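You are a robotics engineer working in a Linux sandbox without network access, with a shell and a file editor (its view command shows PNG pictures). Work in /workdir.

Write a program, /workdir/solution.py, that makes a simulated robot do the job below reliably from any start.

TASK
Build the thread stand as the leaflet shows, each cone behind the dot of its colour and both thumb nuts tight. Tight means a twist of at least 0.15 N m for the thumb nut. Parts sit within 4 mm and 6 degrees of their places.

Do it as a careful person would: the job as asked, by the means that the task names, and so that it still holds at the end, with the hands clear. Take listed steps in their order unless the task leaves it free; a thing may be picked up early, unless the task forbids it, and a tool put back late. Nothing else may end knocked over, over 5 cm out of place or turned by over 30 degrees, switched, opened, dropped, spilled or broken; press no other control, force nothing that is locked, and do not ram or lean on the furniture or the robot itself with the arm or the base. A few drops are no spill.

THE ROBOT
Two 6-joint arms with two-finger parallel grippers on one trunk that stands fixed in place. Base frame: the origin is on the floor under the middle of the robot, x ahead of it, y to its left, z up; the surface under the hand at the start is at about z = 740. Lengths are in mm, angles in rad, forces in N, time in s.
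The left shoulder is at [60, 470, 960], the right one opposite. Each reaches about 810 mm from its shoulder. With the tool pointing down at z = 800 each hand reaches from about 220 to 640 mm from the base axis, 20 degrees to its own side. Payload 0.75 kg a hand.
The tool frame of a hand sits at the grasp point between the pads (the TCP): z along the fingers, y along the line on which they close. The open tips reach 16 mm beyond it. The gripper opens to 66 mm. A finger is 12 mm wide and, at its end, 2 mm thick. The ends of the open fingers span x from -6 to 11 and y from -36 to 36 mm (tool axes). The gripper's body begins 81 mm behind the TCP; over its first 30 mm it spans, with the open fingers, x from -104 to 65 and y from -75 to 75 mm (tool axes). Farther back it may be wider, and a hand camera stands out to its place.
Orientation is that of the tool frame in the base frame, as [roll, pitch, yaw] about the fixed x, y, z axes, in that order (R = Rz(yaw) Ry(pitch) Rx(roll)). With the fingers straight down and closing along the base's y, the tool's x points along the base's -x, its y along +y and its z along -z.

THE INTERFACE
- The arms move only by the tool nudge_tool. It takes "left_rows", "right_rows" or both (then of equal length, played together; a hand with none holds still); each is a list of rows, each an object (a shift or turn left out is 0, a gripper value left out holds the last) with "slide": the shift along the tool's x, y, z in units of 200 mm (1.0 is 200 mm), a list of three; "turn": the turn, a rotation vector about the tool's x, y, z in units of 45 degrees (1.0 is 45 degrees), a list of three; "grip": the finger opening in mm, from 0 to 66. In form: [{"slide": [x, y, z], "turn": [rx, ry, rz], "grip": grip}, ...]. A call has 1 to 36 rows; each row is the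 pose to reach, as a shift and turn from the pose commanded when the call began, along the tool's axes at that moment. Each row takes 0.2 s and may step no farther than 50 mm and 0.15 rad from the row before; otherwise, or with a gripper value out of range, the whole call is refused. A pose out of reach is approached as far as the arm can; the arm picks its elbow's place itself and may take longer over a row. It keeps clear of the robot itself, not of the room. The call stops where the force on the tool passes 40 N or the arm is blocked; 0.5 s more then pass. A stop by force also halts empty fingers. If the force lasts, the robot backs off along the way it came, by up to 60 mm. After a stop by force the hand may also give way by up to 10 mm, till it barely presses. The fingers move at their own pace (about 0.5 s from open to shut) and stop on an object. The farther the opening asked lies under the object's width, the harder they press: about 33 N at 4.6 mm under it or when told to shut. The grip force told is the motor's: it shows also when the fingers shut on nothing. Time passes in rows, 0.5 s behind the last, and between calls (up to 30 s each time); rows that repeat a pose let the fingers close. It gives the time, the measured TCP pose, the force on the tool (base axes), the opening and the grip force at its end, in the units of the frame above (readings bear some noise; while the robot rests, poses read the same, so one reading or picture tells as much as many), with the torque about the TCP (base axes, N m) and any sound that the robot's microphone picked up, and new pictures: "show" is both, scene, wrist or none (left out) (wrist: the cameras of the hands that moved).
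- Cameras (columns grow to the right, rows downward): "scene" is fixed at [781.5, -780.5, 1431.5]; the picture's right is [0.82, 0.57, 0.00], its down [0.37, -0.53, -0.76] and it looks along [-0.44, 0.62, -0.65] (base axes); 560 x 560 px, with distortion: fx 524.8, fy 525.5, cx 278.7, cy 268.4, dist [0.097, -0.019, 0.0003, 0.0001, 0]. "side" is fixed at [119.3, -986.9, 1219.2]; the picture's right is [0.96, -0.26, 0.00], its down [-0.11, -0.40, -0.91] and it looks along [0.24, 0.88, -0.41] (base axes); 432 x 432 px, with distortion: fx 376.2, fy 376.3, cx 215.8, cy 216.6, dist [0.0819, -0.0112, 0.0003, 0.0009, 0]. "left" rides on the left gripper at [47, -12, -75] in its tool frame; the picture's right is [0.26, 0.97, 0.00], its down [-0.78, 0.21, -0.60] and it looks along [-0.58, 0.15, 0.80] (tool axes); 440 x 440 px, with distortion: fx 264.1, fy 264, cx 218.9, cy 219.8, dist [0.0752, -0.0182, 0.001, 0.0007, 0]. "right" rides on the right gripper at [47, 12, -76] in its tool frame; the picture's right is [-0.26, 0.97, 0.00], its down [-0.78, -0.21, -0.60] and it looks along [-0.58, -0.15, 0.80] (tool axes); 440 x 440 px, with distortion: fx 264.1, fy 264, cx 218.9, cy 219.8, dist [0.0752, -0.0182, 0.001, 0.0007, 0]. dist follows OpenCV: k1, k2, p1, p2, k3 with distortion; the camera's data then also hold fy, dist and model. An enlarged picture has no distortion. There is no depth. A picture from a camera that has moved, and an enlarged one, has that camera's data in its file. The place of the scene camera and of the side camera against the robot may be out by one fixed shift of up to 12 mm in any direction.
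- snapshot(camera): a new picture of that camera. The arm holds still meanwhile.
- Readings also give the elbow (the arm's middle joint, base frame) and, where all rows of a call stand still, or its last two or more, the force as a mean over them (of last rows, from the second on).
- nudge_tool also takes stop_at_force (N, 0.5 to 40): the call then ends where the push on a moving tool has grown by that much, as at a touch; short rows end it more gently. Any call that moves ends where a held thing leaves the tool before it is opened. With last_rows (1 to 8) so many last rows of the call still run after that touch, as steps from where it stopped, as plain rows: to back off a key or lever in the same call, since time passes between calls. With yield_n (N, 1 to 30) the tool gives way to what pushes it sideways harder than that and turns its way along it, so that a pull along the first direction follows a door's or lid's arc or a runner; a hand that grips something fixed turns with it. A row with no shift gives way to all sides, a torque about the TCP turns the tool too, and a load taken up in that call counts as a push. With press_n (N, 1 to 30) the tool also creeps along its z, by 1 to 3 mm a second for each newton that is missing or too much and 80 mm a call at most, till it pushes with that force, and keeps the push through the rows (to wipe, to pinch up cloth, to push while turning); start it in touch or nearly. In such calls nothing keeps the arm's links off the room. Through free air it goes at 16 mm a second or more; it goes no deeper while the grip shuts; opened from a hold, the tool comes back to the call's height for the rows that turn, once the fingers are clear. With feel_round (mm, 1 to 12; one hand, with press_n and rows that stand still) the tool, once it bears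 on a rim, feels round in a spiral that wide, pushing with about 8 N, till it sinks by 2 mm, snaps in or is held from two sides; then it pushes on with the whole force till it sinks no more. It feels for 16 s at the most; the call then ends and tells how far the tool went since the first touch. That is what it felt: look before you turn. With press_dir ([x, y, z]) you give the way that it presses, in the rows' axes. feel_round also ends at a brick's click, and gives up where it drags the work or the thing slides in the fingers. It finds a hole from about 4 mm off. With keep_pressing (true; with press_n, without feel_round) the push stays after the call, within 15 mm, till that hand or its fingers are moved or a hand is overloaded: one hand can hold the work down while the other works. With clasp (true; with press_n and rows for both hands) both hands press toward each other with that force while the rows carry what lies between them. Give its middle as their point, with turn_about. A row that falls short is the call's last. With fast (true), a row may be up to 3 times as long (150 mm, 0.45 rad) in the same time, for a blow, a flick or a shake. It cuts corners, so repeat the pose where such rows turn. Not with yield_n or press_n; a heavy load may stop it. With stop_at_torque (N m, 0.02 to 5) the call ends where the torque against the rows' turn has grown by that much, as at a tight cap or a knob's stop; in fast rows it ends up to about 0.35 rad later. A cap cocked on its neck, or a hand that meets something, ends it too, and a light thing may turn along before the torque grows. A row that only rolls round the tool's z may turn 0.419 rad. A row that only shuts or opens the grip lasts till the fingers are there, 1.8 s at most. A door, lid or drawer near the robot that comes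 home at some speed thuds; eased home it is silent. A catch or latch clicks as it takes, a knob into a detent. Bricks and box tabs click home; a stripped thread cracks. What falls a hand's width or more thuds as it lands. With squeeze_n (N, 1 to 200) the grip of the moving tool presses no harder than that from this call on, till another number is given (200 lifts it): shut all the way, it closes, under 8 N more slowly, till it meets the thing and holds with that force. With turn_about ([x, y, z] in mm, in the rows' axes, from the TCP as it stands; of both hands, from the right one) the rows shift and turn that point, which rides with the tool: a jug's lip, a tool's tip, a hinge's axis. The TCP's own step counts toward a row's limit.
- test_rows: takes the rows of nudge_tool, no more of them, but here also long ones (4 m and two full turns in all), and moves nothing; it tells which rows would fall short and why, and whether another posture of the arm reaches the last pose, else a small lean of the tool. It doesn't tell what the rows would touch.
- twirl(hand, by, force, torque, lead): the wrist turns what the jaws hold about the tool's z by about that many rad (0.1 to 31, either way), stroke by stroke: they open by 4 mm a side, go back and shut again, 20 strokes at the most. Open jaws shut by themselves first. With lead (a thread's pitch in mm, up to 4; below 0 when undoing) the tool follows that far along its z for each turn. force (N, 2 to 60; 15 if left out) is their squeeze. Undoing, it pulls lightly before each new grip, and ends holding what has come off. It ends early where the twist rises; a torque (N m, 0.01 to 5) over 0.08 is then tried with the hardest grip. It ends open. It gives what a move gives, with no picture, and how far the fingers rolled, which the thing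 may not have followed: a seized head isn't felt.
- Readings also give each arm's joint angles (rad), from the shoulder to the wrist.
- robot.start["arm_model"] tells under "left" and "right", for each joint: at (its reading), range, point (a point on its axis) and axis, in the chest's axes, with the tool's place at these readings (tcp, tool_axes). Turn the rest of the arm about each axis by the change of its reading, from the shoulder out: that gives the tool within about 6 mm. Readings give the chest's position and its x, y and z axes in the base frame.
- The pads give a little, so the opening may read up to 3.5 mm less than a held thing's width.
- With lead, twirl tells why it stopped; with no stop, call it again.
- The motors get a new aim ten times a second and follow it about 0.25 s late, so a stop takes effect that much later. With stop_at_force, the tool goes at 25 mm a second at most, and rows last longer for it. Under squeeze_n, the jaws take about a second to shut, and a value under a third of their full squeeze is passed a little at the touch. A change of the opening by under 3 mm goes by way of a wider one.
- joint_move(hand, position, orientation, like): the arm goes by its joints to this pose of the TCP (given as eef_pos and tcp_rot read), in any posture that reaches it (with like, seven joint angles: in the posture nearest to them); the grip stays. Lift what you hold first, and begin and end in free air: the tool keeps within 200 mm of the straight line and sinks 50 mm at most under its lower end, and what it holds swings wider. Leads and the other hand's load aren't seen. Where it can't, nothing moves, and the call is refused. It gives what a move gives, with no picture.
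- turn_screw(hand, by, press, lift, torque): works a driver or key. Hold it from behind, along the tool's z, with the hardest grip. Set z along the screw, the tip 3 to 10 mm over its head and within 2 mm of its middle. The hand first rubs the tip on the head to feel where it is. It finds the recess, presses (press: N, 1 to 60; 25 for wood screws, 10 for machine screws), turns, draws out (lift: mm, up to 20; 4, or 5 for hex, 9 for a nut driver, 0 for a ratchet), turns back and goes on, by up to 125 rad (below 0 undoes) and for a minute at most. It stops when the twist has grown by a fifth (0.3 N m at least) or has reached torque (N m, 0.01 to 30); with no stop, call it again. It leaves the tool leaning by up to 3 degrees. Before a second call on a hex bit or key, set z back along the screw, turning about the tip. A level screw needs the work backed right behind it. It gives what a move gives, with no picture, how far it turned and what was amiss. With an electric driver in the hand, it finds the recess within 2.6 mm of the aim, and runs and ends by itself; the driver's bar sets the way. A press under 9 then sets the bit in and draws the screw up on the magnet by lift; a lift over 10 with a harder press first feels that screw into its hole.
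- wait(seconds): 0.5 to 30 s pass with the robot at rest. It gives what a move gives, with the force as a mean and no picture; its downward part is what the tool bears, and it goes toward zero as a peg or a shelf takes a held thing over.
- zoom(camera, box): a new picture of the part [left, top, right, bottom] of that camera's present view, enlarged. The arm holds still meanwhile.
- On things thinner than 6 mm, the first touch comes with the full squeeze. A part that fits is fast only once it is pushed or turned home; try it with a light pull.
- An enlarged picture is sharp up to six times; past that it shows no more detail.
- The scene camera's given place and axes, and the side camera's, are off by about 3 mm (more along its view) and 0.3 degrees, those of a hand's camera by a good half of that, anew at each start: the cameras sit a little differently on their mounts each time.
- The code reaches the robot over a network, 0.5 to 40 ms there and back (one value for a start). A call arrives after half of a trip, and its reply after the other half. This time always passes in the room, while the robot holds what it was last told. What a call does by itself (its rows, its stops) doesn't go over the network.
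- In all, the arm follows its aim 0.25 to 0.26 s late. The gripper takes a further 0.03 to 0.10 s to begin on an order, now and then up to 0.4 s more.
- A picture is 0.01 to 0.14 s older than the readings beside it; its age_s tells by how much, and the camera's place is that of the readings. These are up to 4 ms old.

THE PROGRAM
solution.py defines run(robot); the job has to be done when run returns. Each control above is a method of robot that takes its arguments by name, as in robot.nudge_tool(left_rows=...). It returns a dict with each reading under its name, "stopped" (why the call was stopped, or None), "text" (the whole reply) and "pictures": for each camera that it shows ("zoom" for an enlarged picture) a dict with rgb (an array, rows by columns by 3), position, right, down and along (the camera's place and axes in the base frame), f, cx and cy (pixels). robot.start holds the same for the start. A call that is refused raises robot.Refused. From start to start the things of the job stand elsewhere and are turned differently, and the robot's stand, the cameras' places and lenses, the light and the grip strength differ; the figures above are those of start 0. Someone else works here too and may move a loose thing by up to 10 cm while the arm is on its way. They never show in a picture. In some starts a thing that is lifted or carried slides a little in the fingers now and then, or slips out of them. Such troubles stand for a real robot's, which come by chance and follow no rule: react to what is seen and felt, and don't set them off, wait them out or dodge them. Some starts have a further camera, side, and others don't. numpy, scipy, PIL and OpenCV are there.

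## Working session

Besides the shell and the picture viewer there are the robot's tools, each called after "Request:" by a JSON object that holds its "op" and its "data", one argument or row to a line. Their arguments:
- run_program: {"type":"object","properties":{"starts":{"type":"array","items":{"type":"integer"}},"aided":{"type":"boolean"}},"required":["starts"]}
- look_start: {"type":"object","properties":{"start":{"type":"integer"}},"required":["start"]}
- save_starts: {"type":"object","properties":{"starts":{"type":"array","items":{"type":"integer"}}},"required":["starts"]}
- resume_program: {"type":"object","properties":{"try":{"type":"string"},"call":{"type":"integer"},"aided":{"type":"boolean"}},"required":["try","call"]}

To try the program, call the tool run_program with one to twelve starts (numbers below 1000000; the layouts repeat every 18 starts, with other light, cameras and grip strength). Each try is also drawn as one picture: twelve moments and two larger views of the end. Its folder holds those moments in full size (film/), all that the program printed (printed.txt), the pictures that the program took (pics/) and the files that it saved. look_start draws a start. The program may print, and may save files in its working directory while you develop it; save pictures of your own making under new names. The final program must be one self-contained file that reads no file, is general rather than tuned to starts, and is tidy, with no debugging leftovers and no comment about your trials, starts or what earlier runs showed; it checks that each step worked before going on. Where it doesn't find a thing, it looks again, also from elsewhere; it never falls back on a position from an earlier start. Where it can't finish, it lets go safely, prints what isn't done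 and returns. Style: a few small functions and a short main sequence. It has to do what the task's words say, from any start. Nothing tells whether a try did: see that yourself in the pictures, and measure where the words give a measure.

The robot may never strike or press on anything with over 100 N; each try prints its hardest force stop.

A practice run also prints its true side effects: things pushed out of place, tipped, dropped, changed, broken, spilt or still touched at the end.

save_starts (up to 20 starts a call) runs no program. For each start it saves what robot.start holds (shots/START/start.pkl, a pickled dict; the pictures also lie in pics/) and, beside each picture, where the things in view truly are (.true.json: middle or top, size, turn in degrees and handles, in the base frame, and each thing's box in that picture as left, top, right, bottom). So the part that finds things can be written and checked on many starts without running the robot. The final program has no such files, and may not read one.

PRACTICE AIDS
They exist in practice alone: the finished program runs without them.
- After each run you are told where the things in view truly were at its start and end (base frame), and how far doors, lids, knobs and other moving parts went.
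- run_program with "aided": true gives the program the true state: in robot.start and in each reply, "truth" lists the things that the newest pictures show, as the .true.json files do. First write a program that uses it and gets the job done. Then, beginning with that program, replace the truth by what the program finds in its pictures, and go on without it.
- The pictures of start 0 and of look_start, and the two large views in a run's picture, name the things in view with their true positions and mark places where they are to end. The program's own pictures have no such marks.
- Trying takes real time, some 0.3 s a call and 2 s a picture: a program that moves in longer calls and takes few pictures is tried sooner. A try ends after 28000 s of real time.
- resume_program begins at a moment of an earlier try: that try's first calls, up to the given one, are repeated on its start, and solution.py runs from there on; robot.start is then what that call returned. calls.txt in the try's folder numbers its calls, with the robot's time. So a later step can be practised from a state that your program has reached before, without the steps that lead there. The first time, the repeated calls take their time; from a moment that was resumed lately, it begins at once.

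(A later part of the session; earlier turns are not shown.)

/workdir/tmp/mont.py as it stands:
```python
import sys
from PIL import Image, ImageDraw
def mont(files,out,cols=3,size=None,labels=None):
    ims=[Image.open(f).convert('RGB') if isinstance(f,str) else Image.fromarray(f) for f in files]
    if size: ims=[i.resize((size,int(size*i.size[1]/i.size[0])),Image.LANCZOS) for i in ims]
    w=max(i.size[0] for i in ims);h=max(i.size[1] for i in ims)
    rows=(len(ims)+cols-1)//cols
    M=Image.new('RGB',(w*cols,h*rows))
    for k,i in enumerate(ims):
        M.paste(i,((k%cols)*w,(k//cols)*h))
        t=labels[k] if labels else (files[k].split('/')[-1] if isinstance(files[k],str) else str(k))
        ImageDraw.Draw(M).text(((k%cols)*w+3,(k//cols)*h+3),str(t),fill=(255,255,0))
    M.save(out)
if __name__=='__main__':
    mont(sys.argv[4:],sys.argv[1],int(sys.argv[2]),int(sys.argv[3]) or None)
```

Request:
{"op": "run_program", "data": {
  "starts": [18,19,20,21,22,24,26,27,29,30,31,33]
}}

```text
start 18: the program ran to its end; ended at 119 s after 154 calls; force stops 0; side effects: stand bobbin is still touched; picture: runs/024_start18/film.png
truly, at the start (base frame, mm): thread stand base middle [381.0, 11.0, 790.0], turned -102.0 degrees; cone dish middle [489.0, -505.0, 749.0], turned 79.0 degrees; cone holder middle [248.0, 303.0, 766.0], turned -91.0 degrees; yellow overlock cone middle [490.0, 394.0, 802.0], turned -112.0 degrees; cone dish middle [252.0, -263.0, 755.0], turned -90.0 degrees; cone holder middle [250.0, 413.0, 766.0], turned -91.0 degrees; green overlock cone middle [487.0, 298.0, 802.0], turned -91.0 degrees; cone dish middle [353.0, -284.0, 755.0], turned 41.0 degrees; cone holder middle [316.0, 272.0, 766.0], turned 66.0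 degrees; red overlock cone middle [402.0, 410.0, 802.0], turned -91.0 degrees; cone dish middle [595.0, -387.0, 749.0], turned -104.0 degrees; cone holder middle [321.0, 377.0, 766.0], turned 168.0 degrees; blue overlock cone middle [399.0, 300.0, 802.0], turned -91.0 degrees; thread guide bar middle [215.0, 14.0, 764.0], turned -92.0 degrees; square post middle [478.0, -268.0, 856.0], turned -90.0 degrees; square post middle [478.0, -368.0, 856.0], turned -90.0 degrees
truly, at the end (base frame, mm): thread stand base middle [381.0, 11.0, 790.0], turned -102.0 degrees; cone dish middle [489.0, -505.0, 749.0], turned 79.0 degrees; cone holder middle [248.0, 303.0, 766.0], turned -91.0 degrees; yellow overlock cone middle [490.0, 394.0, 802.0], turned -112.0 degrees; cone dish middle [252.0, -263.0, 755.0], turned -90.0 degrees; cone holder middle [250.0, 413.0, 766.0], turned -91.0 degrees; green overlock cone middle [487.0, 298.0, 802.0], turned -91.0 degrees; cone dish middle [353.0, -284.0, 755.0], turned 41.0 degrees; cone holder middle [316.0, 272.0, 766.0], turned 66.0 degrees; red overlock cone middle [402.0, 410.0, 802.0], turned -91.0 degrees; cone dish middle [595.0, -387.0, 749.0], turned -104.0 degrees; cone holder middle [321.0, 377.0, 766.0], turned 168.0 degrees; blue overlock cone middle [399.0, 300.0, 802.0], turned -91.0 degrees; thread guide bar middle [215.0, 14.0, 764.0], turned -92.0 degrees; square post middle [478.0, -269.0, 856.0], turned -90.0 degrees; square post middle [478.0, -369.0, 856.0], turned -90.0 degrees
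Stopped: the bobbin is not in the fingers as it should be. Not done: bobbin, dish, dish, dish, dish, holder, holder, holder, holder, cone, cone, cone, cone, post, post, guide bar, thumb nut, thumb nut.

start 19: the program ran to its end; ended at 871 s after 784 calls; force stops 0; side effects: none; picture: runs/024_start19/film.png
truly, at the start (base frame, mm): thread stand base middle [450.0, 66.0, 790.0], turned -103.0 degrees; cone dish middle [394.0, -446.0, 749.0], turned -61.0 degrees; cone holder middle [308.0, 316.0, 766.0], turned -101.0 degrees; yellow overlock cone middle [532.0, 462.0, 802.0], turned -19.0 degrees; cone dish middle [302.0, -213.0, 755.0], turned -90.0 degrees; cone holder middle [317.0, 424.0, 766.0], turned 102.0 degrees; green overlock cone middle [528.0, 333.0, 802.0], turned -90.0 degrees; cone dish middle [399.0, -323.0, 755.0], turned -90.0 degrees; cone holder middle [647.0, 412.0, 760.0], turned 136.0 degrees; red overlock cone middle [440.0, 443.0, 802.0], turned -90.0 degrees; cone dish middle [738.0, -327.0, 749.0], turned -102.0 degrees; cone holder middle [642.0, 333.0, 760.0], turned -110.0 degrees; blue overlock cone middle [440.0, 333.0, 802.0], turned -90.0 degrees; thread guide bar middle [257.0, 64.0, 764.0], turned -93.0 degrees; square post middle [528.0, -218.0, 856.0], turned -90.0 degrees; square post middle [528.0, -318.0, 856.0], turned -90.0 degrees
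truly, at the end (base frame, mm): thread stand base middle [450.0, 66.0, 790.0], turned -103.0 degrees; cone dish middle [438.0, -43.0, 765.0], turned -18.0 degrees; cone holder middle [438.0, -43.0, 794.0], turned 78.0 degrees; yellow overlock cone middle [485.0, 170.0, 815.0], turned -58.0 degrees; cone dish middle [486.0, 170.0, 765.0], turned -46.0 degrees; cone holder middle [470.0, 99.0, 794.0], turned 65.0 degrees; green overlock cone middle [471.0, 101.0, 815.0], turned -114.0 degrees; cone dish middle [470.0, 99.0, 765.0], turned -41.0 degrees; cone holder middle [486.0, 170.0, 794.0], turned 99.0 degrees; red overlock cone middle [455.0, 29.0, 815.0], turned -130.0 degrees; cone dish middle [453.0, 27.0, 765.0], turned -126.0 degrees; cone holder middle [454.0, 28.0, 794.0], turned -170.0 degrees; blue overlock cone middle [439.0, -42.0, 815.0], turned -162.0 degrees; thread guide bar middle [461.0, 64.0, 960.0], turned -103.0 degrees; square post middle [497.0, 220.0, 866.0], turned -15.0 degrees; square post middle [426.0, -93.0, 866.0], turned -16.0 degrees
The thread stand is built.

start 20: the program ran to its end; ended at 546 s after 537 calls; force stops 0; side effects: stand post is still touched; picture: runs/024_start20/film.png
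truly, at the start (base frame, mm): thread stand base middle [452.0, 58.0, 790.0], turned -96.0 degrees; cone dish middle [308.0, -458.0, 749.0], turned 45.0 degrees; cone holder middle [288.0, 333.0, 766.0], turned -90.0 degrees; yellow overlock cone middle [528.0, 443.0, 802.0], turned -90.0 degrees; cone dish middle [641.0, -380.0, 749.0], turned -147.0 degrees; cone holder middle [444.0, 548.0, 760.0], turned 133.0 degrees; green overlock cone middle [528.0, 333.0, 802.0], turned -90.0 degrees; cone dish middle [425.0, -317.0, 755.0], turned 111.0 degrees; cone holder middle [638.0, 348.0, 760.0], turned -1.0 degrees; red overlock cone middle [440.0, 443.0, 802.0], turned -90.0 degrees; cone dish middle [323.0, -241.0, 755.0], turned 87.0 degrees; cone holder middle [360.0, 443.0, 766.0], turned -90.0 degrees; blue overlock cone middle [440.0, 333.0, 802.0], turned -90.0 degrees; thread guide bar middle [278.0, 52.0, 764.0], turned -93.0 degrees; square post middle [528.0, -218.0, 856.0], turned -90.0 degrees; square post middle [528.0, -318.0, 856.0], turned -90.0 degrees
truly, at the end (base frame, mm): thread stand base middle [452.0, 58.0, 790.0], turned -96.0 degrees; cone dish middle [450.0, -52.0, 765.0], turned 81.0 degrees; cone holder middle [450.0, -52.0, 794.0], turned 107.0 degrees; yellow overlock cone middle [476.0, 166.0, 815.0], turned -123.0 degrees; cone dish middle [459.0, 21.0, 765.0], turned -102.0 degrees; cone holder middle [475.0, 166.0, 794.0], turned 94.0 degrees; green overlock cone middle [466.0, 94.0, 815.0], turned -112.0 degrees; cone dish middle [467.0, 94.0, 765.0], turned -134.0 degrees; cone holder middle [459.0, 21.0, 794.0], turned -27.0 degrees; red overlock cone middle [461.0, 21.0, 815.0], turned -141.0 degrees; cone dish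 middle [475.0, 166.0, 765.0], turned 79.0 degrees; cone holder middle [467.0, 93.0, 794.0], turned -119.0 degrees; blue overlock cone middle [449.0, -54.0, 815.0], turned 19.0 degrees; thread guide bar middle [278.0, 52.0, 764.0], turned -93.0 degrees; square post middle [264.0, -445.0, 1057.0], turned 89.0 degrees; square post middle [528.0, -318.0, 856.0], turned -90.0 degrees
Stopped: the post cannot be put there as it is held. Not done: post, post, guide bar, thumb nut, thumb nut.

start 21: the program ran to its end; ended at 521 s after 522 calls; force stops 0; side effects: stand post is still touched; picture: runs/024_start21/film.png
truly, at the start (base frame, mm): thread stand base middle [445.0, 44.0, 790.0], turned -91.0 degrees; cone dish middle [302.0, -323.0, 755.0], turned -90.0 degrees; cone holder middle [298.0, 343.0, 766.0], turned -88.0 degrees; yellow overlock cone middle [533.0, 452.0, 802.0], turned -91.0 degrees; cone dish middle [302.0, -213.0, 755.0], turned -90.0 degrees; cone holder middle [294.0, 453.0, 766.0], turned -88.0 degrees; green overlock cone middle [538.0, 353.0, 802.0], turned -88.0 degrees; cone dish middle [399.0, -323.0, 755.0], turned -90.0 degrees; cone holder middle [373.0, 312.0, 766.0], turned 110.0 degrees; red overlock cone middle [445.0, 460.0, 802.0], turned -88.0 degrees; cone dish middle [388.0, -220.0, 755.0], turned 5.0 degrees; cone holder middle [362.0, 437.0, 766.0], turned 140.0 degrees; blue overlock cone middle [450.0, 350.0, 802.0], turned -88.0 degrees; thread guide bar middle [261.0, 71.0, 764.0], turned -96.0 degrees; square post middle [528.0, -218.0, 856.0], turned -90.0 degrees; square post middle [528.0, -318.0, 856.0], turned -90.0 degrees
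truly, at the end (base frame, mm): thread stand base middle [445.0, 44.0, 790.0], turned -91.0 degrees; cone dish middle [455.0, -65.0, 765.0], turned 47.0 degrees; cone holder middle [456.0, 8.0, 794.0], turned 48.0 degrees; yellow overlock cone middle [459.0, 154.0, 815.0], turned -140.0 degrees; cone dish middle [456.0, 81.0, 765.0], turned 55.0 degrees; cone holder middle [458.0, 154.0, 794.0], turned -127.0 degrees; green overlock cone middle [458.0, 79.0, 815.0], turned -117.0 degrees; cone dish middle [456.0, 7.0, 765.0], turned 101.0 degrees; cone holder middle [455.0, -65.0, 794.0], turned -72.0 degrees; red overlock cone middle [458.0, 8.0, 815.0], turned -132.0 degrees; cone dish middle [457.0, 154.0, 765.0], turned 38.0 degrees; cone holder middle [457.0, 80.0, 794.0], turned 115.0 degrees; blue overlock cone middle [455.0, -64.0, 815.0], turned 68.0 degrees; thread guide bar middle [261.0, 71.0, 764.0], turned -96.0 degrees; square post middle [249.0, -456.0, 1045.0], turned 89.0 degrees; square post middle [528.0, -318.0, 856.0], turned -90.0 degrees
Stopped: the post cannot be put there as it is held. Not done: post, post, guide bar, thumb nut, thumb nut.

start 22: the program ran to its end; ended at 212 s after 233 calls; force stops 1, the hardest at 40 N; side effects: cone dish is still touched; picture: runs/024_start22/film.png
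truly, at the start (base frame, mm): thread stand base middle [438.0, 74.0, 790.0], turned -90.0 degrees; cone dish middle [302.0, -323.0, 755.0], turned -90.0 degrees; cone holder middle [498.0, 592.0, 760.0], turned 162.0 degrees; yellow overlock cone middle [528.0, 443.0, 802.0], turned -90.0 degrees; cone dish middle [302.0, -213.0, 755.0], turned -90.0 degrees; cone holder middle [394.0, 535.0, 760.0], turned 91.0 degrees; green overlock cone middle [528.0, 333.0, 802.0], turned -90.0 degrees; cone dish middle [399.0, -323.0, 755.0], turned -90.0 degrees; cone holder middle [311.0, 304.0, 766.0], turned -45.0 degrees; red overlock cone middle [440.0, 443.0, 802.0], turned -90.0 degrees; cone dish middle [624.0, -320.0, 749.0], turned -51.0 degrees; cone holder middle [652.0, 398.0, 760.0], turned -144.0 degrees; blue overlock cone middle [437.0, 304.0, 802.0], turned 167.0 degrees; thread guide bar middle [298.0, 64.0, 764.0], turned -96.0 degrees; square post middle [528.0, -218.0, 856.0], turned -90.0 degrees; square post middle [528.0, -318.0, 856.0], turned -90.0 degrees
truly, at the end (base frame, mm): thread stand base middle [431.0, 68.0, 790.0], turned -89.0 degrees; cone dish middle [302.0, -323.0, 755.0], turned -90.0 degrees; cone holder middle [498.0, 592.0, 760.0], turned 162.0 degrees; yellow overlock cone middle [528.0, 443.0, 802.0], turned -90.0 degrees; cone dish middle [439.0, 177.0, 765.0], turned -48.0 degrees; cone holder middle [394.0, 535.0, 760.0], turned 91.0 degrees; green overlock cone middle [528.0, 333.0, 802.0], turned -90.0 degrees; cone dish middle [282.0, -446.0, 1062.0], turned -134.0 degrees; cone holder middle [311.0, 304.0, 766.0], turned -45.0 degrees; red overlock cone middle [440.0, 443.0, 802.0], turned -90.0 degrees; cone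 dish middle [624.0, -320.0, 749.0], turned -51.0 degrees; cone holder middle [652.0, 398.0, 760.0], turned -144.0 degrees; blue overlock cone middle [437.0, 304.0, 802.0], turned 167.0 degrees; thread guide bar middle [298.0, 64.0, 764.0], turned -96.0 degrees; square post middle [528.0, -218.0, 856.0], turned -90.0 degrees; square post middle [528.0, -318.0, 856.0], turned -90.0 degrees
Stopped: the dish is not in the fingers as it should be. Not done: dish, dish, dish, holder, holder, holder, holder, cone, cone, cone, cone, post, post, guide bar, thumb nut, thumb nut.

start 24: the program ran to its end; ended at 158 s after 182 calls; force stops 0; side effects: stand bobbin is still touched; picture: runs/024_start24/film.png
truly, at the start (base frame, mm): thread stand base middle [459.0, 60.0, 790.0], turned -90.0 degrees; cone dish middle [302.0, -323.0, 755.0], turned -90.0 degrees; cone holder middle [289.0, 341.0, 766.0], turned -87.0 degrees; yellow overlock cone middle [524.0, 463.0, 802.0], turned -87.0 degrees; cone dish middle [302.0, -213.0, 755.0], turned -90.0 degrees; cone holder middle [376.0, 549.0, 760.0], turned -149.0 degrees; green overlock cone middle [529.0, 353.0, 802.0], turned -87.0 degrees; cone dish middle [450.0, -305.0, 755.0], turned -121.0 degrees; cone holder middle [316.0, 414.0, 766.0], turned -81.0 degrees; red overlock cone middle [441.0, 433.0, 802.0], turned -164.0 degrees; cone dish middle [399.0, -213.0, 755.0], turned -90.0 degrees; cone holder middle [651.0, 348.0, 760.0], turned -175.0 degrees; blue overlock cone middle [441.0, 349.0, 802.0], turned -87.0 degrees; thread guide bar middle [250.0, 79.0, 764.0], turned -88.0 degrees; square post middle [528.0, -218.0, 856.0], turned -90.0 degrees; square post middle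 [528.0, -318.0, 856.0], turned -90.0 degrees
truly, at the end (base frame, mm): thread stand base middle [453.0, 58.0, 790.0], turned -92.0 degrees; cone dish middle [302.0, -323.0, 755.0], turned -90.0 degrees; cone holder middle [289.0, 341.0, 766.0], turned -87.0 degrees; yellow overlock cone middle [524.0, 463.0, 802.0], turned -87.0 degrees; cone dish middle [302.0, -213.0, 755.0], turned -90.0 degrees; cone holder middle [376.0, 549.0, 760.0], turned -149.0 degrees; green overlock cone middle [529.0, 353.0, 802.0], turned -87.0 degrees; cone dish middle [450.0, -305.0, 755.0], turned -121.0 degrees; cone holder middle [316.0, 414.0, 766.0], turned -81.0 degrees; red overlock cone middle [441.0, 433.0, 802.0], turned -164.0 degrees; cone dish middle [399.0, -213.0, 755.0], turned -90.0 degrees; cone holder middle [651.0, 348.0, 760.0], turned -175.0 degrees; blue overlock cone middle [441.0, 349.0, 802.0], turned -87.0 degrees; thread guide bar middle [250.0, 79.0, 764.0], turned -88.0 degrees; square post middle [528.0, -218.0, 856.0], turned -90.0 degrees; square post middle [528.0, -318.0, 856.0], turned -90.0 degrees
Stopped: the bobbin is not in the fingers as it should be. Not done: bobbin, dish, dish, dish, dish, holder, holder, holder, holder, cone, cone, cone, cone, post, post, guide bar, thumb nut, thumb nut.

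start 26: the program ran to its end; ended at 441 s after 523 calls; force stops 0; side effects: none; picture: runs/024_start26/film.png
truly, at the start (base frame, mm): thread stand base middle [470.0, 2.0, 790.0], turned -95.0 degrees; cone dish middle [352.0, -373.0, 755.0], turned -90.0 degrees; cone holder middle [345.0, 283.0, 766.0], turned -89.0 degrees; yellow overlock cone middle [584.0, 396.0, 802.0], turned -89.0 degrees; cone dish middle [454.0, -254.0, 755.0], turned -62.0 degrees; cone holder middle [695.0, 263.0, 760.0], turned -77.0 degrees; green overlock cone middle [585.0, 286.0, 802.0], turned -89.0 degrees; cone dish middle [783.0, -420.0, 749.0], turned 156.0 degrees; cone holder middle [417.0, 284.0, 766.0], turned -89.0 degrees; red overlock cone middle [478.0, 417.0, 802.0], turned 65.0 degrees; cone dish middle [470.0, -357.0, 755.0], turned 109.0 degrees; cone holder middle [394.0, 424.0, 766.0], turned -46.0 degrees; blue overlock cone middle [497.0, 285.0, 802.0], turned -89.0 degrees; thread guide bar middle [324.0, -1.0, 764.0], turned -84.0 degrees; square post middle [578.0, -268.0, 856.0], turned -90.0 degrees; square post middle [578.0, -368.0, 856.0], turned -90.0 degrees
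truly, at the end (base frame, mm): thread stand base middle [470.0, 2.0, 790.0], turned -95.0 degrees; cone dish middle [477.0, -36.0, 765.0], turned 138.0 degrees; cone holder middle [478.0, -36.0, 794.0], turned 107.0 degrees; yellow overlock cone middle [584.0, 396.0, 802.0], turned -89.0 degrees; cone dish middle [492.0, 110.0, 765.0], turned 52.0 degrees; cone holder middle [695.0, 263.0, 760.0], turned -77.0 degrees; green overlock cone middle [585.0, 286.0, 802.0], turned -89.0 degrees; cone dish middle [471.0, -108.0, 765.0], turned -75.0 degrees; cone holder middle [470.0, -108.0, 794.0], turned 152.0 degrees; red overlock cone middle [478.0, 417.0, 802.0], turned 65.0 degrees; cone dish middle [485.0, 37.0, 765.0], turned -144.0 degrees; cone holder middle [394.0, 424.0, 766.0], turned -46.0 degrees; blue overlock cone middle [497.0, 285.0, 802.0], turned -89.0 degrees; thread guide bar middle [324.0, -1.0, 764.0], turned -84.0 degrees; square post middle [578.0, -268.0, 856.0], turned -90.0 degrees; square post middle [578.0, -368.0, 856.0], turned -90.0 degrees
Stopped: the holder is out of reach. Not done: holder, holder, cone, cone, cone, cone, post, post, guide bar, thumb nut, thumb nut.

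start 27: the program ran to its end; ended at 570 s after 573 calls; force stops 0; side effects: stand nut is still touched; picture: runs/024_start27/film.png
truly, at the start (base frame, mm): thread stand base middle [375.0, 3.0, 790.0], turned 99.0 degrees; cone dish middle [316.0, -381.0, 755.0], turned -42.0 degrees; cone holder middle [238.0, 283.0, 766.0], turned -90.0 degrees; yellow overlock cone middle [478.0, 393.0, 802.0], turned -90.0 degrees; cone dish middle [252.0, -263.0, 755.0], turned -90.0 degrees; cone holder middle [316.0, 395.0, 766.0], turned -177.0 degrees; green overlock cone middle [478.0, 283.0, 802.0], turned -90.0 degrees; cone dish middle [609.0, -438.0, 749.0], turned 112.0 degrees; cone holder middle [400.0, 486.0, 760.0], turned -112.0 degrees; red overlock cone middle [390.0, 393.0, 802.0], turned -90.0 degrees; cone dish middle [349.0, -263.0, 755.0], turned -90.0 degrees; cone holder middle [576.0, 364.0, 760.0], turned -175.0 degrees; blue overlock cone middle [390.0, 283.0, 802.0], turned -90.0 degrees; thread guide bar middle [229.0, 20.0, 764.0], turned -87.0 degrees; square post middle [478.0, -268.0, 856.0], turned -90.0 degrees; square post middle [478.0, -368.0, 856.0], turned -90.0 degrees
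truly, at the end (base frame, mm): thread stand base middle [375.0, 3.0, 790.0], turned 99.0 degrees; cone dish middle [371.0, -35.0, 765.0], turned 40.0 degrees; cone holder middle [383.0, -107.0, 794.0], turned -28.0 degrees; yellow overlock cone middle [382.0, -106.0, 815.0], turned 174.0 degrees; cone dish middle [359.0, 37.0, 765.0], turned 144.0 degrees; cone holder middle [371.0, -34.0, 794.0], turned 76.0 degrees; green overlock cone middle [372.0, -34.0, 815.0], turned -111.0 degrees; cone dish middle [382.0, -106.0, 765.0], turned 164.0 degrees; cone holder middle [347.0, 109.0, 794.0], turned 150.0 degrees; red overlock cone middle [359.0, 39.0, 815.0], turned -126.0 degrees; cone dish middle [347.0, 109.0, 765.0], turned 6.0 degrees; cone holder middle [359.0, 38.0, 794.0], turned 152.0 degrees; blue overlock cone middle [347.0, 108.0, 815.0], turned -112.0 degrees; thread guide bar middle [364.0, 1.0, 960.0], turned -80.0 degrees; square post middle [338.0, 159.0, 866.0], turned -79.0 degrees; square post middle [390.0, -157.0, 866.0], turned -81.0 degrees
Stopped: the thumb nut cannot be put there as it is held. Not done: thumb nut, thumb nut.

start 29: the program ran to its end; ended at 647 s after 758 calls; force stops 0; side effects: none; picture: runs/024_start29/film.png
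truly, at the start (base frame, mm): thread stand base middle [388.0, 56.0, 790.0], turned -95.0 degrees; cone dish middle [345.0, -314.0, 755.0], turned 33.0 degrees; cone holder middle [245.0, 340.0, 766.0], turned -91.0 degrees; yellow overlock cone middle [486.0, 448.0, 802.0], turned -91.0 degrees; cone dish middle [252.0, -213.0, 755.0], turned -90.0 degrees; cone holder middle [246.0, 450.0, 766.0], turned -91.0 degrees; green overlock cone middle [485.0, 338.0, 802.0], turned -91.0 degrees; cone dish middle [589.0, -248.0, 749.0], turned 113.0 degrees; cone holder middle [317.0, 340.0, 766.0], turned -91.0 degrees; red overlock cone middle [398.0, 449.0, 802.0], turned -91.0 degrees; cone dish middle [349.0, -213.0, 755.0], turned -90.0 degrees; cone holder middle [436.0, 545.0, 760.0], turned -119.0 degrees; blue overlock cone middle [397.0, 339.0, 802.0], turned -91.0 degrees; thread guide bar middle [255.0, 56.0, 764.0], turned -95.0 degrees; square post middle [478.0, -218.0, 856.0], turned -90.0 degrees; square post middle [478.0, -318.0, 856.0], turned -90.0 degrees
truly, at the end (base frame, mm): thread stand base middle [388.0, 56.0, 790.0], turned -95.0 degrees; cone dish middle [390.0, -53.0, 765.0], turned 88.0 degrees; cone holder middle [396.0, 19.0, 794.0], turned -102.0 degrees; yellow overlock cone middle [409.0, 165.0, 815.0], turned -124.0 degrees; cone dish middle [402.0, 92.0, 765.0], turned -152.0 degrees; cone holder middle [402.0, 92.0, 794.0], turned -131.0 degrees; green overlock cone middle [402.0, 91.0, 815.0], turned -124.0 degrees; cone dish middle [396.0, 19.0, 765.0], turned 168.0 degrees; cone holder middle [391.0, -53.0, 794.0], turned 108.0 degrees; red overlock cone middle [396.0, 20.0, 815.0], turned -141.0 degrees; cone dish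 middle [408.0, 164.0, 765.0], turned -109.0 degrees; cone holder middle [408.0, 165.0, 794.0], turned -161.0 degrees; blue overlock cone middle [391.0, -52.0, 815.0], turned 70.0 degrees; thread guide bar middle [255.0, 56.0, 764.0], turned -95.0 degrees; square post middle [411.0, 215.0, 866.0], turned -4.0 degrees; square post middle [386.0, -92.0, 838.0], turned -5.0 degrees
Stopped: the post is not where it was. Not done: post, guide bar, thumb nut, thumb nut.

start 30: the program ran to its end; ended at 501 s after 512 calls; force stops 0; side effects: stand post is still touched; picture: runs/024_start30/film.png
truly, at the start (base frame, mm): thread stand base middle [431.0, 76.0, 790.0], turned -90.0 degrees; cone dish middle [363.0, -462.0, 749.0], turned -111.0 degrees; cone holder middle [294.0, 352.0, 766.0], turned -92.0 degrees; yellow overlock cone middle [537.0, 431.0, 802.0], turned -150.0 degrees; cone dish middle [302.0, -213.0, 755.0], turned -90.0 degrees; cone holder middle [297.0, 462.0, 766.0], turned -92.0 degrees; green overlock cone middle [534.0, 344.0, 802.0], turned -92.0 degrees; cone dish middle [321.0, -333.0, 755.0], turned -164.0 degrees; cone holder middle [366.0, 350.0, 766.0], turned -92.0 degrees; red overlock cone middle [449.0, 457.0, 802.0], turned -92.0 degrees; cone dish middle [423.0, -315.0, 755.0], turned -61.0 degrees; cone holder middle [369.0, 459.0, 766.0], turned -92.0 degrees; blue overlock cone middle [446.0, 347.0, 802.0], turned -92.0 degrees; thread guide bar middle [263.0, 82.0, 764.0], turned -97.0 degrees; square post middle [528.0, -218.0, 856.0], turned -90.0 degrees; square post middle [528.0, -318.0, 856.0], turned -90.0 degrees
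truly, at the end (base frame, mm): thread stand base middle [431.0, 76.0, 790.0], turned -90.0 degrees; cone dish middle [441.0, -34.0, 765.0], turned -68.0 degrees; cone holder middle [442.0, 39.0, 794.0], turned -113.0 degrees; yellow overlock cone middle [442.0, 187.0, 815.0], turned 162.0 degrees; cone dish middle [442.0, 185.0, 765.0], turned -34.0 degrees; cone holder middle [442.0, 186.0, 794.0], turned -129.0 degrees; green overlock cone middle [443.0, 112.0, 815.0], turned -125.0 degrees; cone dish middle [442.0, 39.0, 765.0], turned 56.0 degrees; cone holder middle [441.0, -34.0, 794.0], turned 165.0 degrees; red overlock cone middle [443.0, 38.0, 815.0], turned -137.0 degrees; cone dish middle [442.0, 112.0, 765.0], turned 55.0 degrees; cone holder middle [441.0, 112.0, 794.0], turned -159.0 degrees; blue overlock cone middle [443.0, -36.0, 815.0], turned -165.0 degrees; thread guide bar middle [263.0, 82.0, 764.0], turned -97.0 degrees; square post middle [261.0, -447.0, 1055.0], turned 90.0 degrees; square post middle [528.0, -318.0, 856.0], turned -90.0 degrees
Stopped: the post cannot be put there as it is held. Not done: post, post, guide bar, thumb nut, thumb nut.

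start 31: the program ran to its end; ended at 536 s after 554 calls; force stops 0; side effects: stand post is still touched; picture: runs/024_start31/film.png
truly, at the start (base frame, mm): thread stand base middle [388.0, 68.0, 790.0], turned -91.0 degrees; cone dish middle [331.0, -442.0, 749.0], turned -140.0 degrees; cone holder middle [238.0, 333.0, 766.0], turned -90.0 degrees; yellow overlock cone middle [478.0, 443.0, 802.0], turned -90.0 degrees; cone dish middle [252.0, -213.0, 755.0], turned -90.0 degrees; cone holder middle [308.0, 329.0, 766.0], turned -171.0 degrees; green overlock cone middle [486.0, 350.0, 802.0], turned 1.0 degrees; cone dish middle [317.0, -306.0, 755.0], turned -70.0 degrees; cone holder middle [570.0, 450.0, 760.0], turned 105.0 degrees; red overlock cone middle [387.0, 470.0, 802.0], turned 134.0 degrees; cone dish middle [645.0, -197.0, 749.0], turned 118.0 degrees; cone holder middle [318.0, 592.0, 760.0], turned 6.0 degrees; blue overlock cone middle [390.0, 333.0, 802.0], turned -90.0 degrees; thread guide bar middle [282.0, 53.0, 764.0], turned -91.0 degrees; square post middle [478.0, -218.0, 856.0], turned -90.0 degrees; square post middle [478.0, -318.0, 856.0], turned -90.0 degrees
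truly, at the end (base frame, mm): thread stand base middle [388.0, 68.0, 790.0], turned -91.0 degrees; cone dish middle [396.0, -41.0, 765.0], turned -92.0 degrees; cone holder middle [398.0, 31.0, 794.0], turned 168.0 degrees; yellow overlock cone middle [400.0, 177.0, 815.0], turned -138.0 degrees; cone dish middle [401.0, 177.0, 765.0], turned -138.0 degrees; cone holder middle [396.0, -41.0, 794.0], turned 81.0 degrees; green overlock cone middle [400.0, 105.0, 815.0], turned -29.0 degrees; cone dish middle [398.0, 31.0, 765.0], turned 168.0 degrees; cone holder middle [400.0, 104.0, 794.0], turned 96.0 degrees; red overlock cone middle [399.0, 29.0, 815.0], turned 86.0 degrees; cone dish middle [399.0, 104.0, 765.0], turned 59.0 degrees; cone holder middle [400.0, 178.0, 794.0], turned -7.0 degrees; blue overlock cone middle [396.0, -41.0, 815.0], turned 91.0 degrees; thread guide bar middle [282.0, 53.0, 764.0], turned -91.0 degrees; square post middle [266.0, -448.0, 1065.0], turned 90.0 degrees; square post middle [478.0, -318.0, 856.0], turned -90.0 degrees
Stopped: the post cannot be put there as it is held. Not done: post, post, guide bar, thumb nut, thumb nut.

start 33: the program ran to its end; ended at 580 s after 596 calls; force stops 0; side effects: stand post is still touched; picture: runs/024_start33/film.png
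truly, at the start (base frame, mm): thread stand base middle [408.0, 108.0, 790.0], turned 84.0 degrees; cone dish middle [423.0, -426.0, 749.0], turned 15.0 degrees; cone holder middle [240.0, 379.0, 766.0], turned -90.0 degrees; yellow overlock cone middle [480.0, 487.0, 802.0], turned -90.0 degrees; cone dish middle [308.0, -260.0, 755.0], turned 95.0 degrees; cone holder middle [240.0, 489.0, 766.0], turned -90.0 degrees; green overlock cone middle [478.0, 396.0, 802.0], turned 132.0 degrees; cone dish middle [627.0, -207.0, 749.0], turned -72.0 degrees; cone holder middle [312.0, 378.0, 766.0], turned -90.0 degrees; red overlock cone middle [392.0, 488.0, 802.0], turned -90.0 degrees; cone dish middle [353.0, -142.0, 755.0], turned 21.0 degrees; cone holder middle [312.0, 488.0, 766.0], turned -90.0 degrees; blue overlock cone middle [392.0, 378.0, 802.0], turned -90.0 degrees; thread guide bar middle [235.0, 109.0, 764.0], turned -97.0 degrees; square post middle [478.0, -168.0, 856.0], turned -90.0 degrees; square post middle [478.0, -268.0, 856.0], turned -90.0 degrees
truly, at the end (base frame, mm): thread stand base middle [408.0, 108.0, 790.0], turned 84.0 degrees; cone dish middle [386.0, 0.0, 765.0], turned 70.0 degrees; cone holder middle [394.0, 73.0, 794.0], turned -114.0 degrees; yellow overlock cone middle [388.0, 0.0, 815.0], turned -142.0 degrees; cone dish middle [401.0, 145.0, 765.0], turned 30.0 degrees; cone holder middle [408.0, 218.0, 794.0], turned -133.0 degrees; green overlock cone middle [395.0, 72.0, 815.0], turned 96.0 degrees; cone dish middle [393.0, 72.0, 765.0], turned -96.0 degrees; cone holder middle [386.0, 0.0, 794.0], turned -116.0 degrees; red overlock cone middle [400.0, 146.0, 815.0], turned -140.0 degrees; cone dish middle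 [408.0, 218.0, 765.0], turned 92.0 degrees; cone holder middle [401.0, 146.0, 794.0], turned -119.0 degrees; blue overlock cone middle [409.0, 216.0, 815.0], turned -111.0 degrees; thread guide bar middle [235.0, 109.0, 764.0], turned -97.0 degrees; square post middle [260.0, -451.0, 1057.0], turned 90.0 degrees; square post middle [478.0, -268.0, 856.0], turned -90.0 degrees
Stopped: the post cannot be put there as it is held. Not done: post, post, guide bar, thumb nut, thumb nut.
```

```bash
cd /workdir; cat > tmp/tr.sh <<'E'
#!/bin/bash
# tr.sh run [n context lines] [max troubles]: first troubles of each start
for d in /workdir/runs/$1*; do echo "## $(basename $d) $(grep -c TROUBLE $d/out.txt) troubles"; grep -v -e ' steer ' $d/out.txt | grep -m ${3:-1} -B ${2:-3} -e TROUBLE -e FAIL -e CRASH | sed 's/@persist>//' | cut -c1-170; done
E
chmod +x tmp/tr.sh; tmp/tr.sh 024 3; grep -e stroke -e proof -e 'nut z' runs/024_start19/out.txt | cut -c1-70 | paste - - 
```

```text
## 024_start18 3 troubles
131 107s engage [-1.2 0. ] [ -0.3 -0. -11.3] 0.50 0.20 4.00
132 108s down [0.2 0. 0.5] -12.30 -21.30 12.90
133 108s measure bobbin right 0.29 18 [ 1.3 0.3 -1.1] 0.41
133 108s TROUBLE the bobbin is not in the fingers as it should be fit_on>push_home>check_hold
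## 024_start19 1 troubles
218 216s measure dish right 1.00 135 [-1.6 2.5 0.1] 0.16
226 223s gap 16.70
227 223s measure dish right 0.29 25 [ 2.5 -1.1 -2.9] 0.93
227 223s TROUBLE the dish is not in the fingers as it should be fit_on>fetch>pick>grasp>check_hold
## 024_start20 3 troubles
522 532s measure post right 0.77 64 [0.5 0.1 0. ] 0.41
522 532s hold [-94.6 0.1 26.4] [55.8 -0.5] 11.00
524 534s measure post left 0.30 57 [ 1.5 -0.6 -0.7] 0.71
524 534s TROUBLE the post is not where it was fit_on>fetch>hand_over>grasp>reach_for
## 024_start21 3 troubles
507 508s measure post right 0.90 45 [-1.2 -2. -0. ] 1.30
507 508s hold [-91.5 1.2 36.4] [55.6 -0.9] 11.30
509 510s measure post left 0.36 64 [-0.6 -0.7 0.5] 1.52
509 510s TROUBLE the post is not where it was fit_on>fetch>hand_over>grasp>reach_for
## 024_start22 3 troubles
194 179s measure dish right 0.55 47 [ 0.8 0.3 -0.9] 3.10
194 179s hold [-7.7 0.1 17.9] [34.4 -0.1] 16.00
202 188s engage [0 0] [-0.9 2.4 -4.1] -0.30 1.30 8.50
205 192s TROUBLE stopped in row 7 (right hand): the force on the tool passed its limit at 40 N (the readings are from after the stop); the commanded pose is now the measu
## 024_start24 3 troubles
144 128s engage [0.6 1. ] [3. 6. 1.6] -2.40 -4.50 10.80
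149 133s engage [-1.2 0. ] [0.4 4. 1. ] -10.30 -16.10 9.30
160 144s engage [ 0.6 -1. ] [ 3.3 2.6 -0.7] -8.90 -13.60 11.00
161 146s TROUBLE the bobbin does not go on fit_on
## 024_start26 3 troubles
317 319s home 0.52
321 323s measure holder left 0.86 154 [ 1.1 -0.6 0.3] 0.35
321 323s === seat holder [-36.5 11. 34. ]
321 323s TROUBLE the holder is out of reach fit_on>fetch>bring_closer
## 024_start27 3 troubles
552 554s hold [-8. -0.2 18. ] [35.8 1.5] 23.50
554 556s measure thumb nut right 0.69 87 [ 0.2 -0.5 2.4] 3.12
554 556s hold [-6.7 0.1 15.9] [34.6 2.1] 23.50
554 556s TROUBLE the thumb nut cannot be put there as it is held fit_on>carry
## 024_start29 4 troubles
126 100s engage [0 0] [ -0.1 0.3 -12.6] -0.10 1.70 4.00
127 102s down [0.2 0.8 0.5] -4.10 -6.00 10.50
128 102s measure bobbin right 0.39 24 [ 0.3 0.1 -0.7] 0.35
128 102s TROUBLE the bobbin is not in the fingers as it should be fit_on>push_home>check_hold
## 024_start30 5 troubles
132 112s measure bobbin right 0.56 34 [-1. -2.4 2.6] 0.32
132 112s hold [ 6.6 0.4 12.6] [-20.4 0.4] 19.20
132 112s home 4.27
133 113s TROUBLE the bobbin does not go on fit_on
## 024_start31 5 troubles
147 129s measure dish left 1.00 135 [ 0.6 0.7 -0.6] 0.16
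155 138s gap 16.20
156 138s measure dish left 0.25 26 [ 0.8 -3.7 -6.3] 1.67
156 138s TROUBLE the dish is not in the fingers as it should be fit_on>fetch>pick>grasp>check_hold
## 024_start33 3 troubles
581 566s measure post right 0.88 45 [ 0.3 -0.2 0. ] 1.06
581 566s hold [-93.6 0.3 26.7] [56. -0.4] 11.20
583 568s measure post left 0.21 40 [ 0.7 -1.2 -1.7] 1.03
583 568s TROUBLE the post is not where it was fit_on>fetch>hand_over>grasp>reach_for
639 666s stroke 0.07 2.79 23.80 33.60 None	645 673s nut z 4.71
647 678s stroke 0.07 2.79 23.20 33.10 None	651 683s nut z 4.92
653 688s stroke 0.07 2.78 23.20 33.20 None	657 694s nut z 3.66
659 698s stroke 0.04 2.79 23.80 32.80 None	666 707s nut z 2.67
668 711s stroke 0.08 2.80 23.30 33.30 None	674 719s nut z 2.18
676 724s stroke 0.04 2.79 23.30 33.10 None	680 729s nut z 1.13
682 734s stroke -0.31 1.66 23.80 32.40 stopped in row 12 (left hand): 	686 738s nut z 0.28
689 742s proof 0.01 0.11 -2.77 23.20	690 743s proof 0.01 0.19 -2.76 23.20
691 744s proof 0.01 0.31 -2.74 23.20	729 785s stroke 0.01 2.77 23.20 33.30 None
738 796s nut z 5.72	740 801s stroke 0.01 2.78 23.40 33.10 None
744 807s nut z 4.49	746 811s stroke 0.05 2.78 23.80 32.70 None
750 818s nut z 3.60	752 822s stroke 0.06 2.76 23.40 32.70 None
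756 828s nut z 3.52	758 833s stroke 0.03 2.78 23.30 33.00 None
762 839s nut z 2.38	764 844s stroke 0.03 2.77 23.80 32.80 None
768 850s nut z 1.84	770 854s stroke -0.23 1.89 23.20 32.60 stopped in row 14 (right hand):
774 860s nut z 0.90	777 863s proof 0.02 0.20 -2.77 23.20
778 864s proof 0.02 0.35 -2.76 23.20	
```

```bash
cd /workdir && python3 tmp/mont.py tmp/a.jpg 4 400 runs/024_start18/m0133.jpg runs/024_start29/m0128.jpg runs/024_start30/m0132.jpg runs/024_start19/m0227.jpg runs/024_start31/m0156.jpg runs/024_start22/m0194.jpg runs/024_start20/m0524.jpg runs/024_start33/m0583.jpg
```

```text
(no output)
```

View /workdir/tmp/a.jpg

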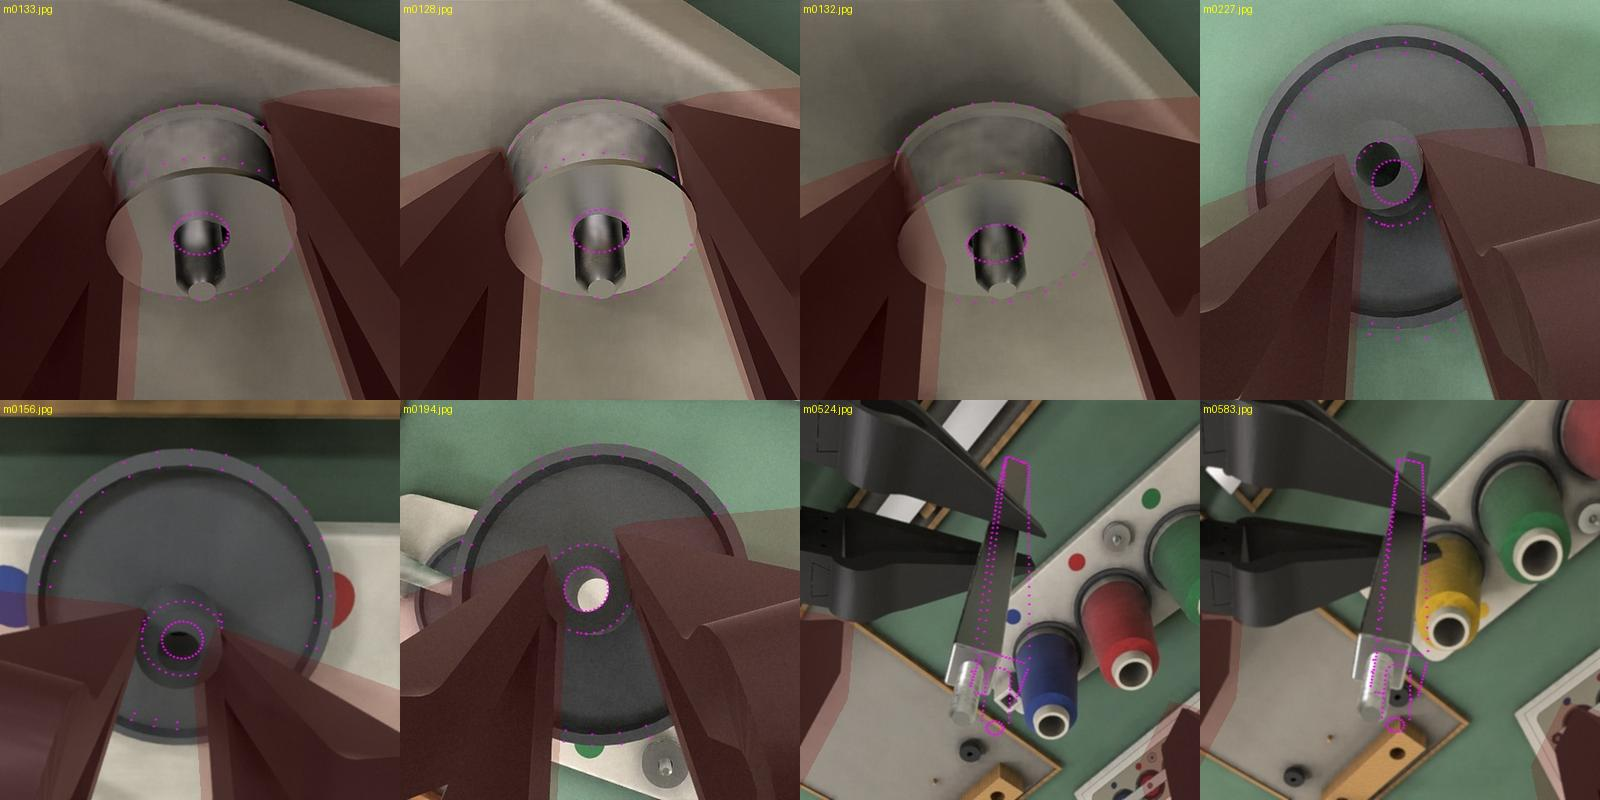

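```bash
cd /workdir && grep -v steer runs/024_start24/out.txt | sed -n '/drawn/,/TROUBLE/p' | cut -c1-110; echo; grep -v steer runs/024_start22/out.txt | awk '$1>=178 && $1<=205' | cut -c1-110; echo; grep -v steer runs/024_start29/out.txt | sed -n '/seat post \[160/,$p' | grep -v -e hold -e base| head -30 | cut -c1-150
```

```text
109 90s drawn [-10. -10. 0.] [-1.2 6.6 -0.1] 19.80 20.00 -9.90
114 95s === seat bobbin [ 0. -37. 16.]
114 95s direct 18.43 right 20.00
116 98s measure bobbin right 0.98 82 [-2. 3.3 -1.3] 0.04
124 106s gap 19.80
125 106s measure bobbin right 1.00 63 [-2. -1.9 2.7] 0.66
125 106s hold [ 7.3 0.4 14.8] [-20.5 -0.1] 19.80
127 108s measure bobbin right 0.97 60 [-0.3 -0.3 0.4] 0.57
127 108s hold [ 7.5 0.5 14.3] [-20.6 0. ] 19.80
129 113s base right 0.88 88 [-1.6 -2.1 1.3 -0.1 0.3 0.4]
130 113s measure bobbin right 0.94 59 [ 0.1 0. -0.1] 1.11
130 113s hold [ 7.5 0.4 14.5] [-20.7 0. ] 19.80
139 122s engage [0 0] [4. 6.6 1.9] -9.70 -14.50 6.90
144 128s engage [0.6 1. ] [3. 6. 1.6] -2.40 -4.50 10.80
149 133s engage [-1.2 0. ] [0.4 4. 1. ] -10.30 -16.10 9.30
160 144s engage [ 0.6 -1. ] [ 3.3 2.6 -0.7] -8.90 -13.60 11.00
161 146s TROUBLE the bobbin does not go on @persist>fit_on

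178 161s measure dish left 0.72 87 [ 0.2 0.5 -0.2] 0.25
178 161s === seat dish [-36.5 11. 16. ]
178 161s direct 13.43 right -40.00
181 166s measure dish right 0.96 130 [-0.7 2.8 0.8] 0.26
188 173s gap 16.00
189 173s measure dish right 0.92 77 [-0.5 0.7 0.5] 0.43
189 173s hold [-7.8 -0. 16.6] [36.8 0.2] 16.00
191 174s measure dish right 0.79 68 [ 0.1 -0. -0. ] 0.22
191 174s hold [-7.8 -0.1 16.7] [36.8 0.2] 16.00
193 179s base right 0.69 57 [-1.1 -1.6 -0.1 -0.1 -0.4 0.3]
194 179s measure dish right 0.55 47 [ 0.8 0.3 -0.9] 3.10
194 179s hold [-7.7 0.1 17.9] [34.4 -0.1] 16.00
202 188s engage [0 0] [-0.9 2.4 -4.1] -0.30 1.30 8.50
205 192s TROUBLE stopped in row 7 (right hand): the force on the tool passed its limit at 40 N (the readings a

515 508s === seat post [160. 11. 16.]
515 508s direct 0.25 right 0.00
518 511s measure post right 0.73 98 [3.6 0.4 0.4] 0.41
521 515s gap 11.20
522 515s measure post right 0.71 75 [-2.9 2.4 -1.9] 1.06
524 516s measure post right 0.84 125 [ 2.2 -0.9 1.3] 0.10
528 520s measure socket right 0.75 106 [ 0.1 0.6 -0. ] 0.55
529 520s measure post right 0.71 106 [-0.1 -0.5 2.1] 0.32
534 526s engage [0 0] [3.5 9.8 0.7] 3.20 4.40 18.00
538 530s engage [0.6 1. ] [3.5 9. 0.4] 5.00 6.00 17.10
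542 534s engage [-1.2 0. ] [ -0.2 0.1 -12.6] 0.40 0.30 3.50
543 536s down [ 2.3 4.5 -0.4] 5.60 7.30 14.00
544 536s measure post right 0.60 63 [ 0.2 0.8 -0.9] 0.75
544 536s home -1.35
548 539s measure post right 0.28 36 [-3.3 0.7 6. ] 0.16
548 539s TROUBLE the post does not sit in its place @persist>fit_on
616 565s post guide bar thumb nut thumb nut
616 565s direct 0.32 right 0.00
619 576s measure post right 0.39 57 [-0.9 8.3 7.1] 0.66
619 576s TROUBLE the post is not where it was @persist>fit_on>fetch>pick>grasp>reach_for
682 598s post guide bar thumb nut thumb nut
682 598s direct 0.32 right 0.00
685 610s measure post right 0.34 53 [ -3.3 -12. -1.9] 1.27
685 610s TROUBLE the post is not where it was @persist>fit_on>fetch>pick>grasp>reach_for
748 633s post guide bar thumb nut thumb nut
748 633s direct 0.32 right 0.00
751 645s measure post right 0.25 36 [-1.8 1. -1.5] 0.68
751 645s FAIL the post is not where it was @run>persist>fit_on>fetch>pick>grasp>reach_for
752 647s END @
```

```bash
cd /workdir && cat > tmp/eng.py <<'E'
import glob,re,sys,collections,numpy as np
R=collections.defaultdict(list)
for f in sorted(glob.glob('/workdir/runs/%s*/out.txt'%sys.argv[1])):
    kind=lean=None;n=0;bs=0
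    for l in open(f):
        w=l.split(); num=lambda:[float(x) for x in re.findall(r'-?\d+\.?\d*',l.split(w[2],1)[1])]
        if w[2]=='===': kind=w[4]
        if w[2]=='hold': lean=num()[3]
        if w[2]=='base': bs=num()[0]>.65 and num()[1]>60
        if w[2]=='engage':
            v=num(); n=1 if v[0]==0 and v[1]==0 else n+1
            if v[4]<-4 or n==4: R[kind,int(round(lean/10)*10)].append(('%d'%n if v[4]<-4 else 'X')+('' if bs else '?'))
for k in sorted(R): print(*k,' '.join(R[k]))
E
python3 tmp/eng.py 024
```

```text
bobbin -20 1 X 2 1 1
bobbin -10 3 1 1? 1 1 1
bobbin 0 1
bobbin 20 1 1
bobbin 30 3
cone -30 1?
cone -20 1? 1?
cone -10 1? 1? 1? 1? 1? 1?
cone 0 1 1 1 1 1 1 1? 1? 1 1 1 1 1 1 1 1 1? 1? 1?
cone 20 1? 1?
cone 30 1? 1?
dish -30 1
dish -20 1 1? 1 1
dish -10 1 1 1?
dish 0 1 1 1 1 2 1 1 1 1? 1 1 1? 1 3?
dish 10 1 1? 1 1 1 1?
dish 20 1 1
dish 30 1? 1? 2?
dish 40 1? 3? 1? 1? 1?
guide -30 1 1
guide -10 1 1
holder -30 1
holder -20 1?
holder -10 1 1 1? 1?
holder 0 1 1 1 1 1 1 1 1 1 1 1 1 1 1 1?
holder 10 1 1 1 1 1 1 1?
holder 20 1? 2
holder 30 1? 1 1
holder 40 1?
post -10 1? 1 1?
post 0 1 1 3
thumb 0 1 1
```

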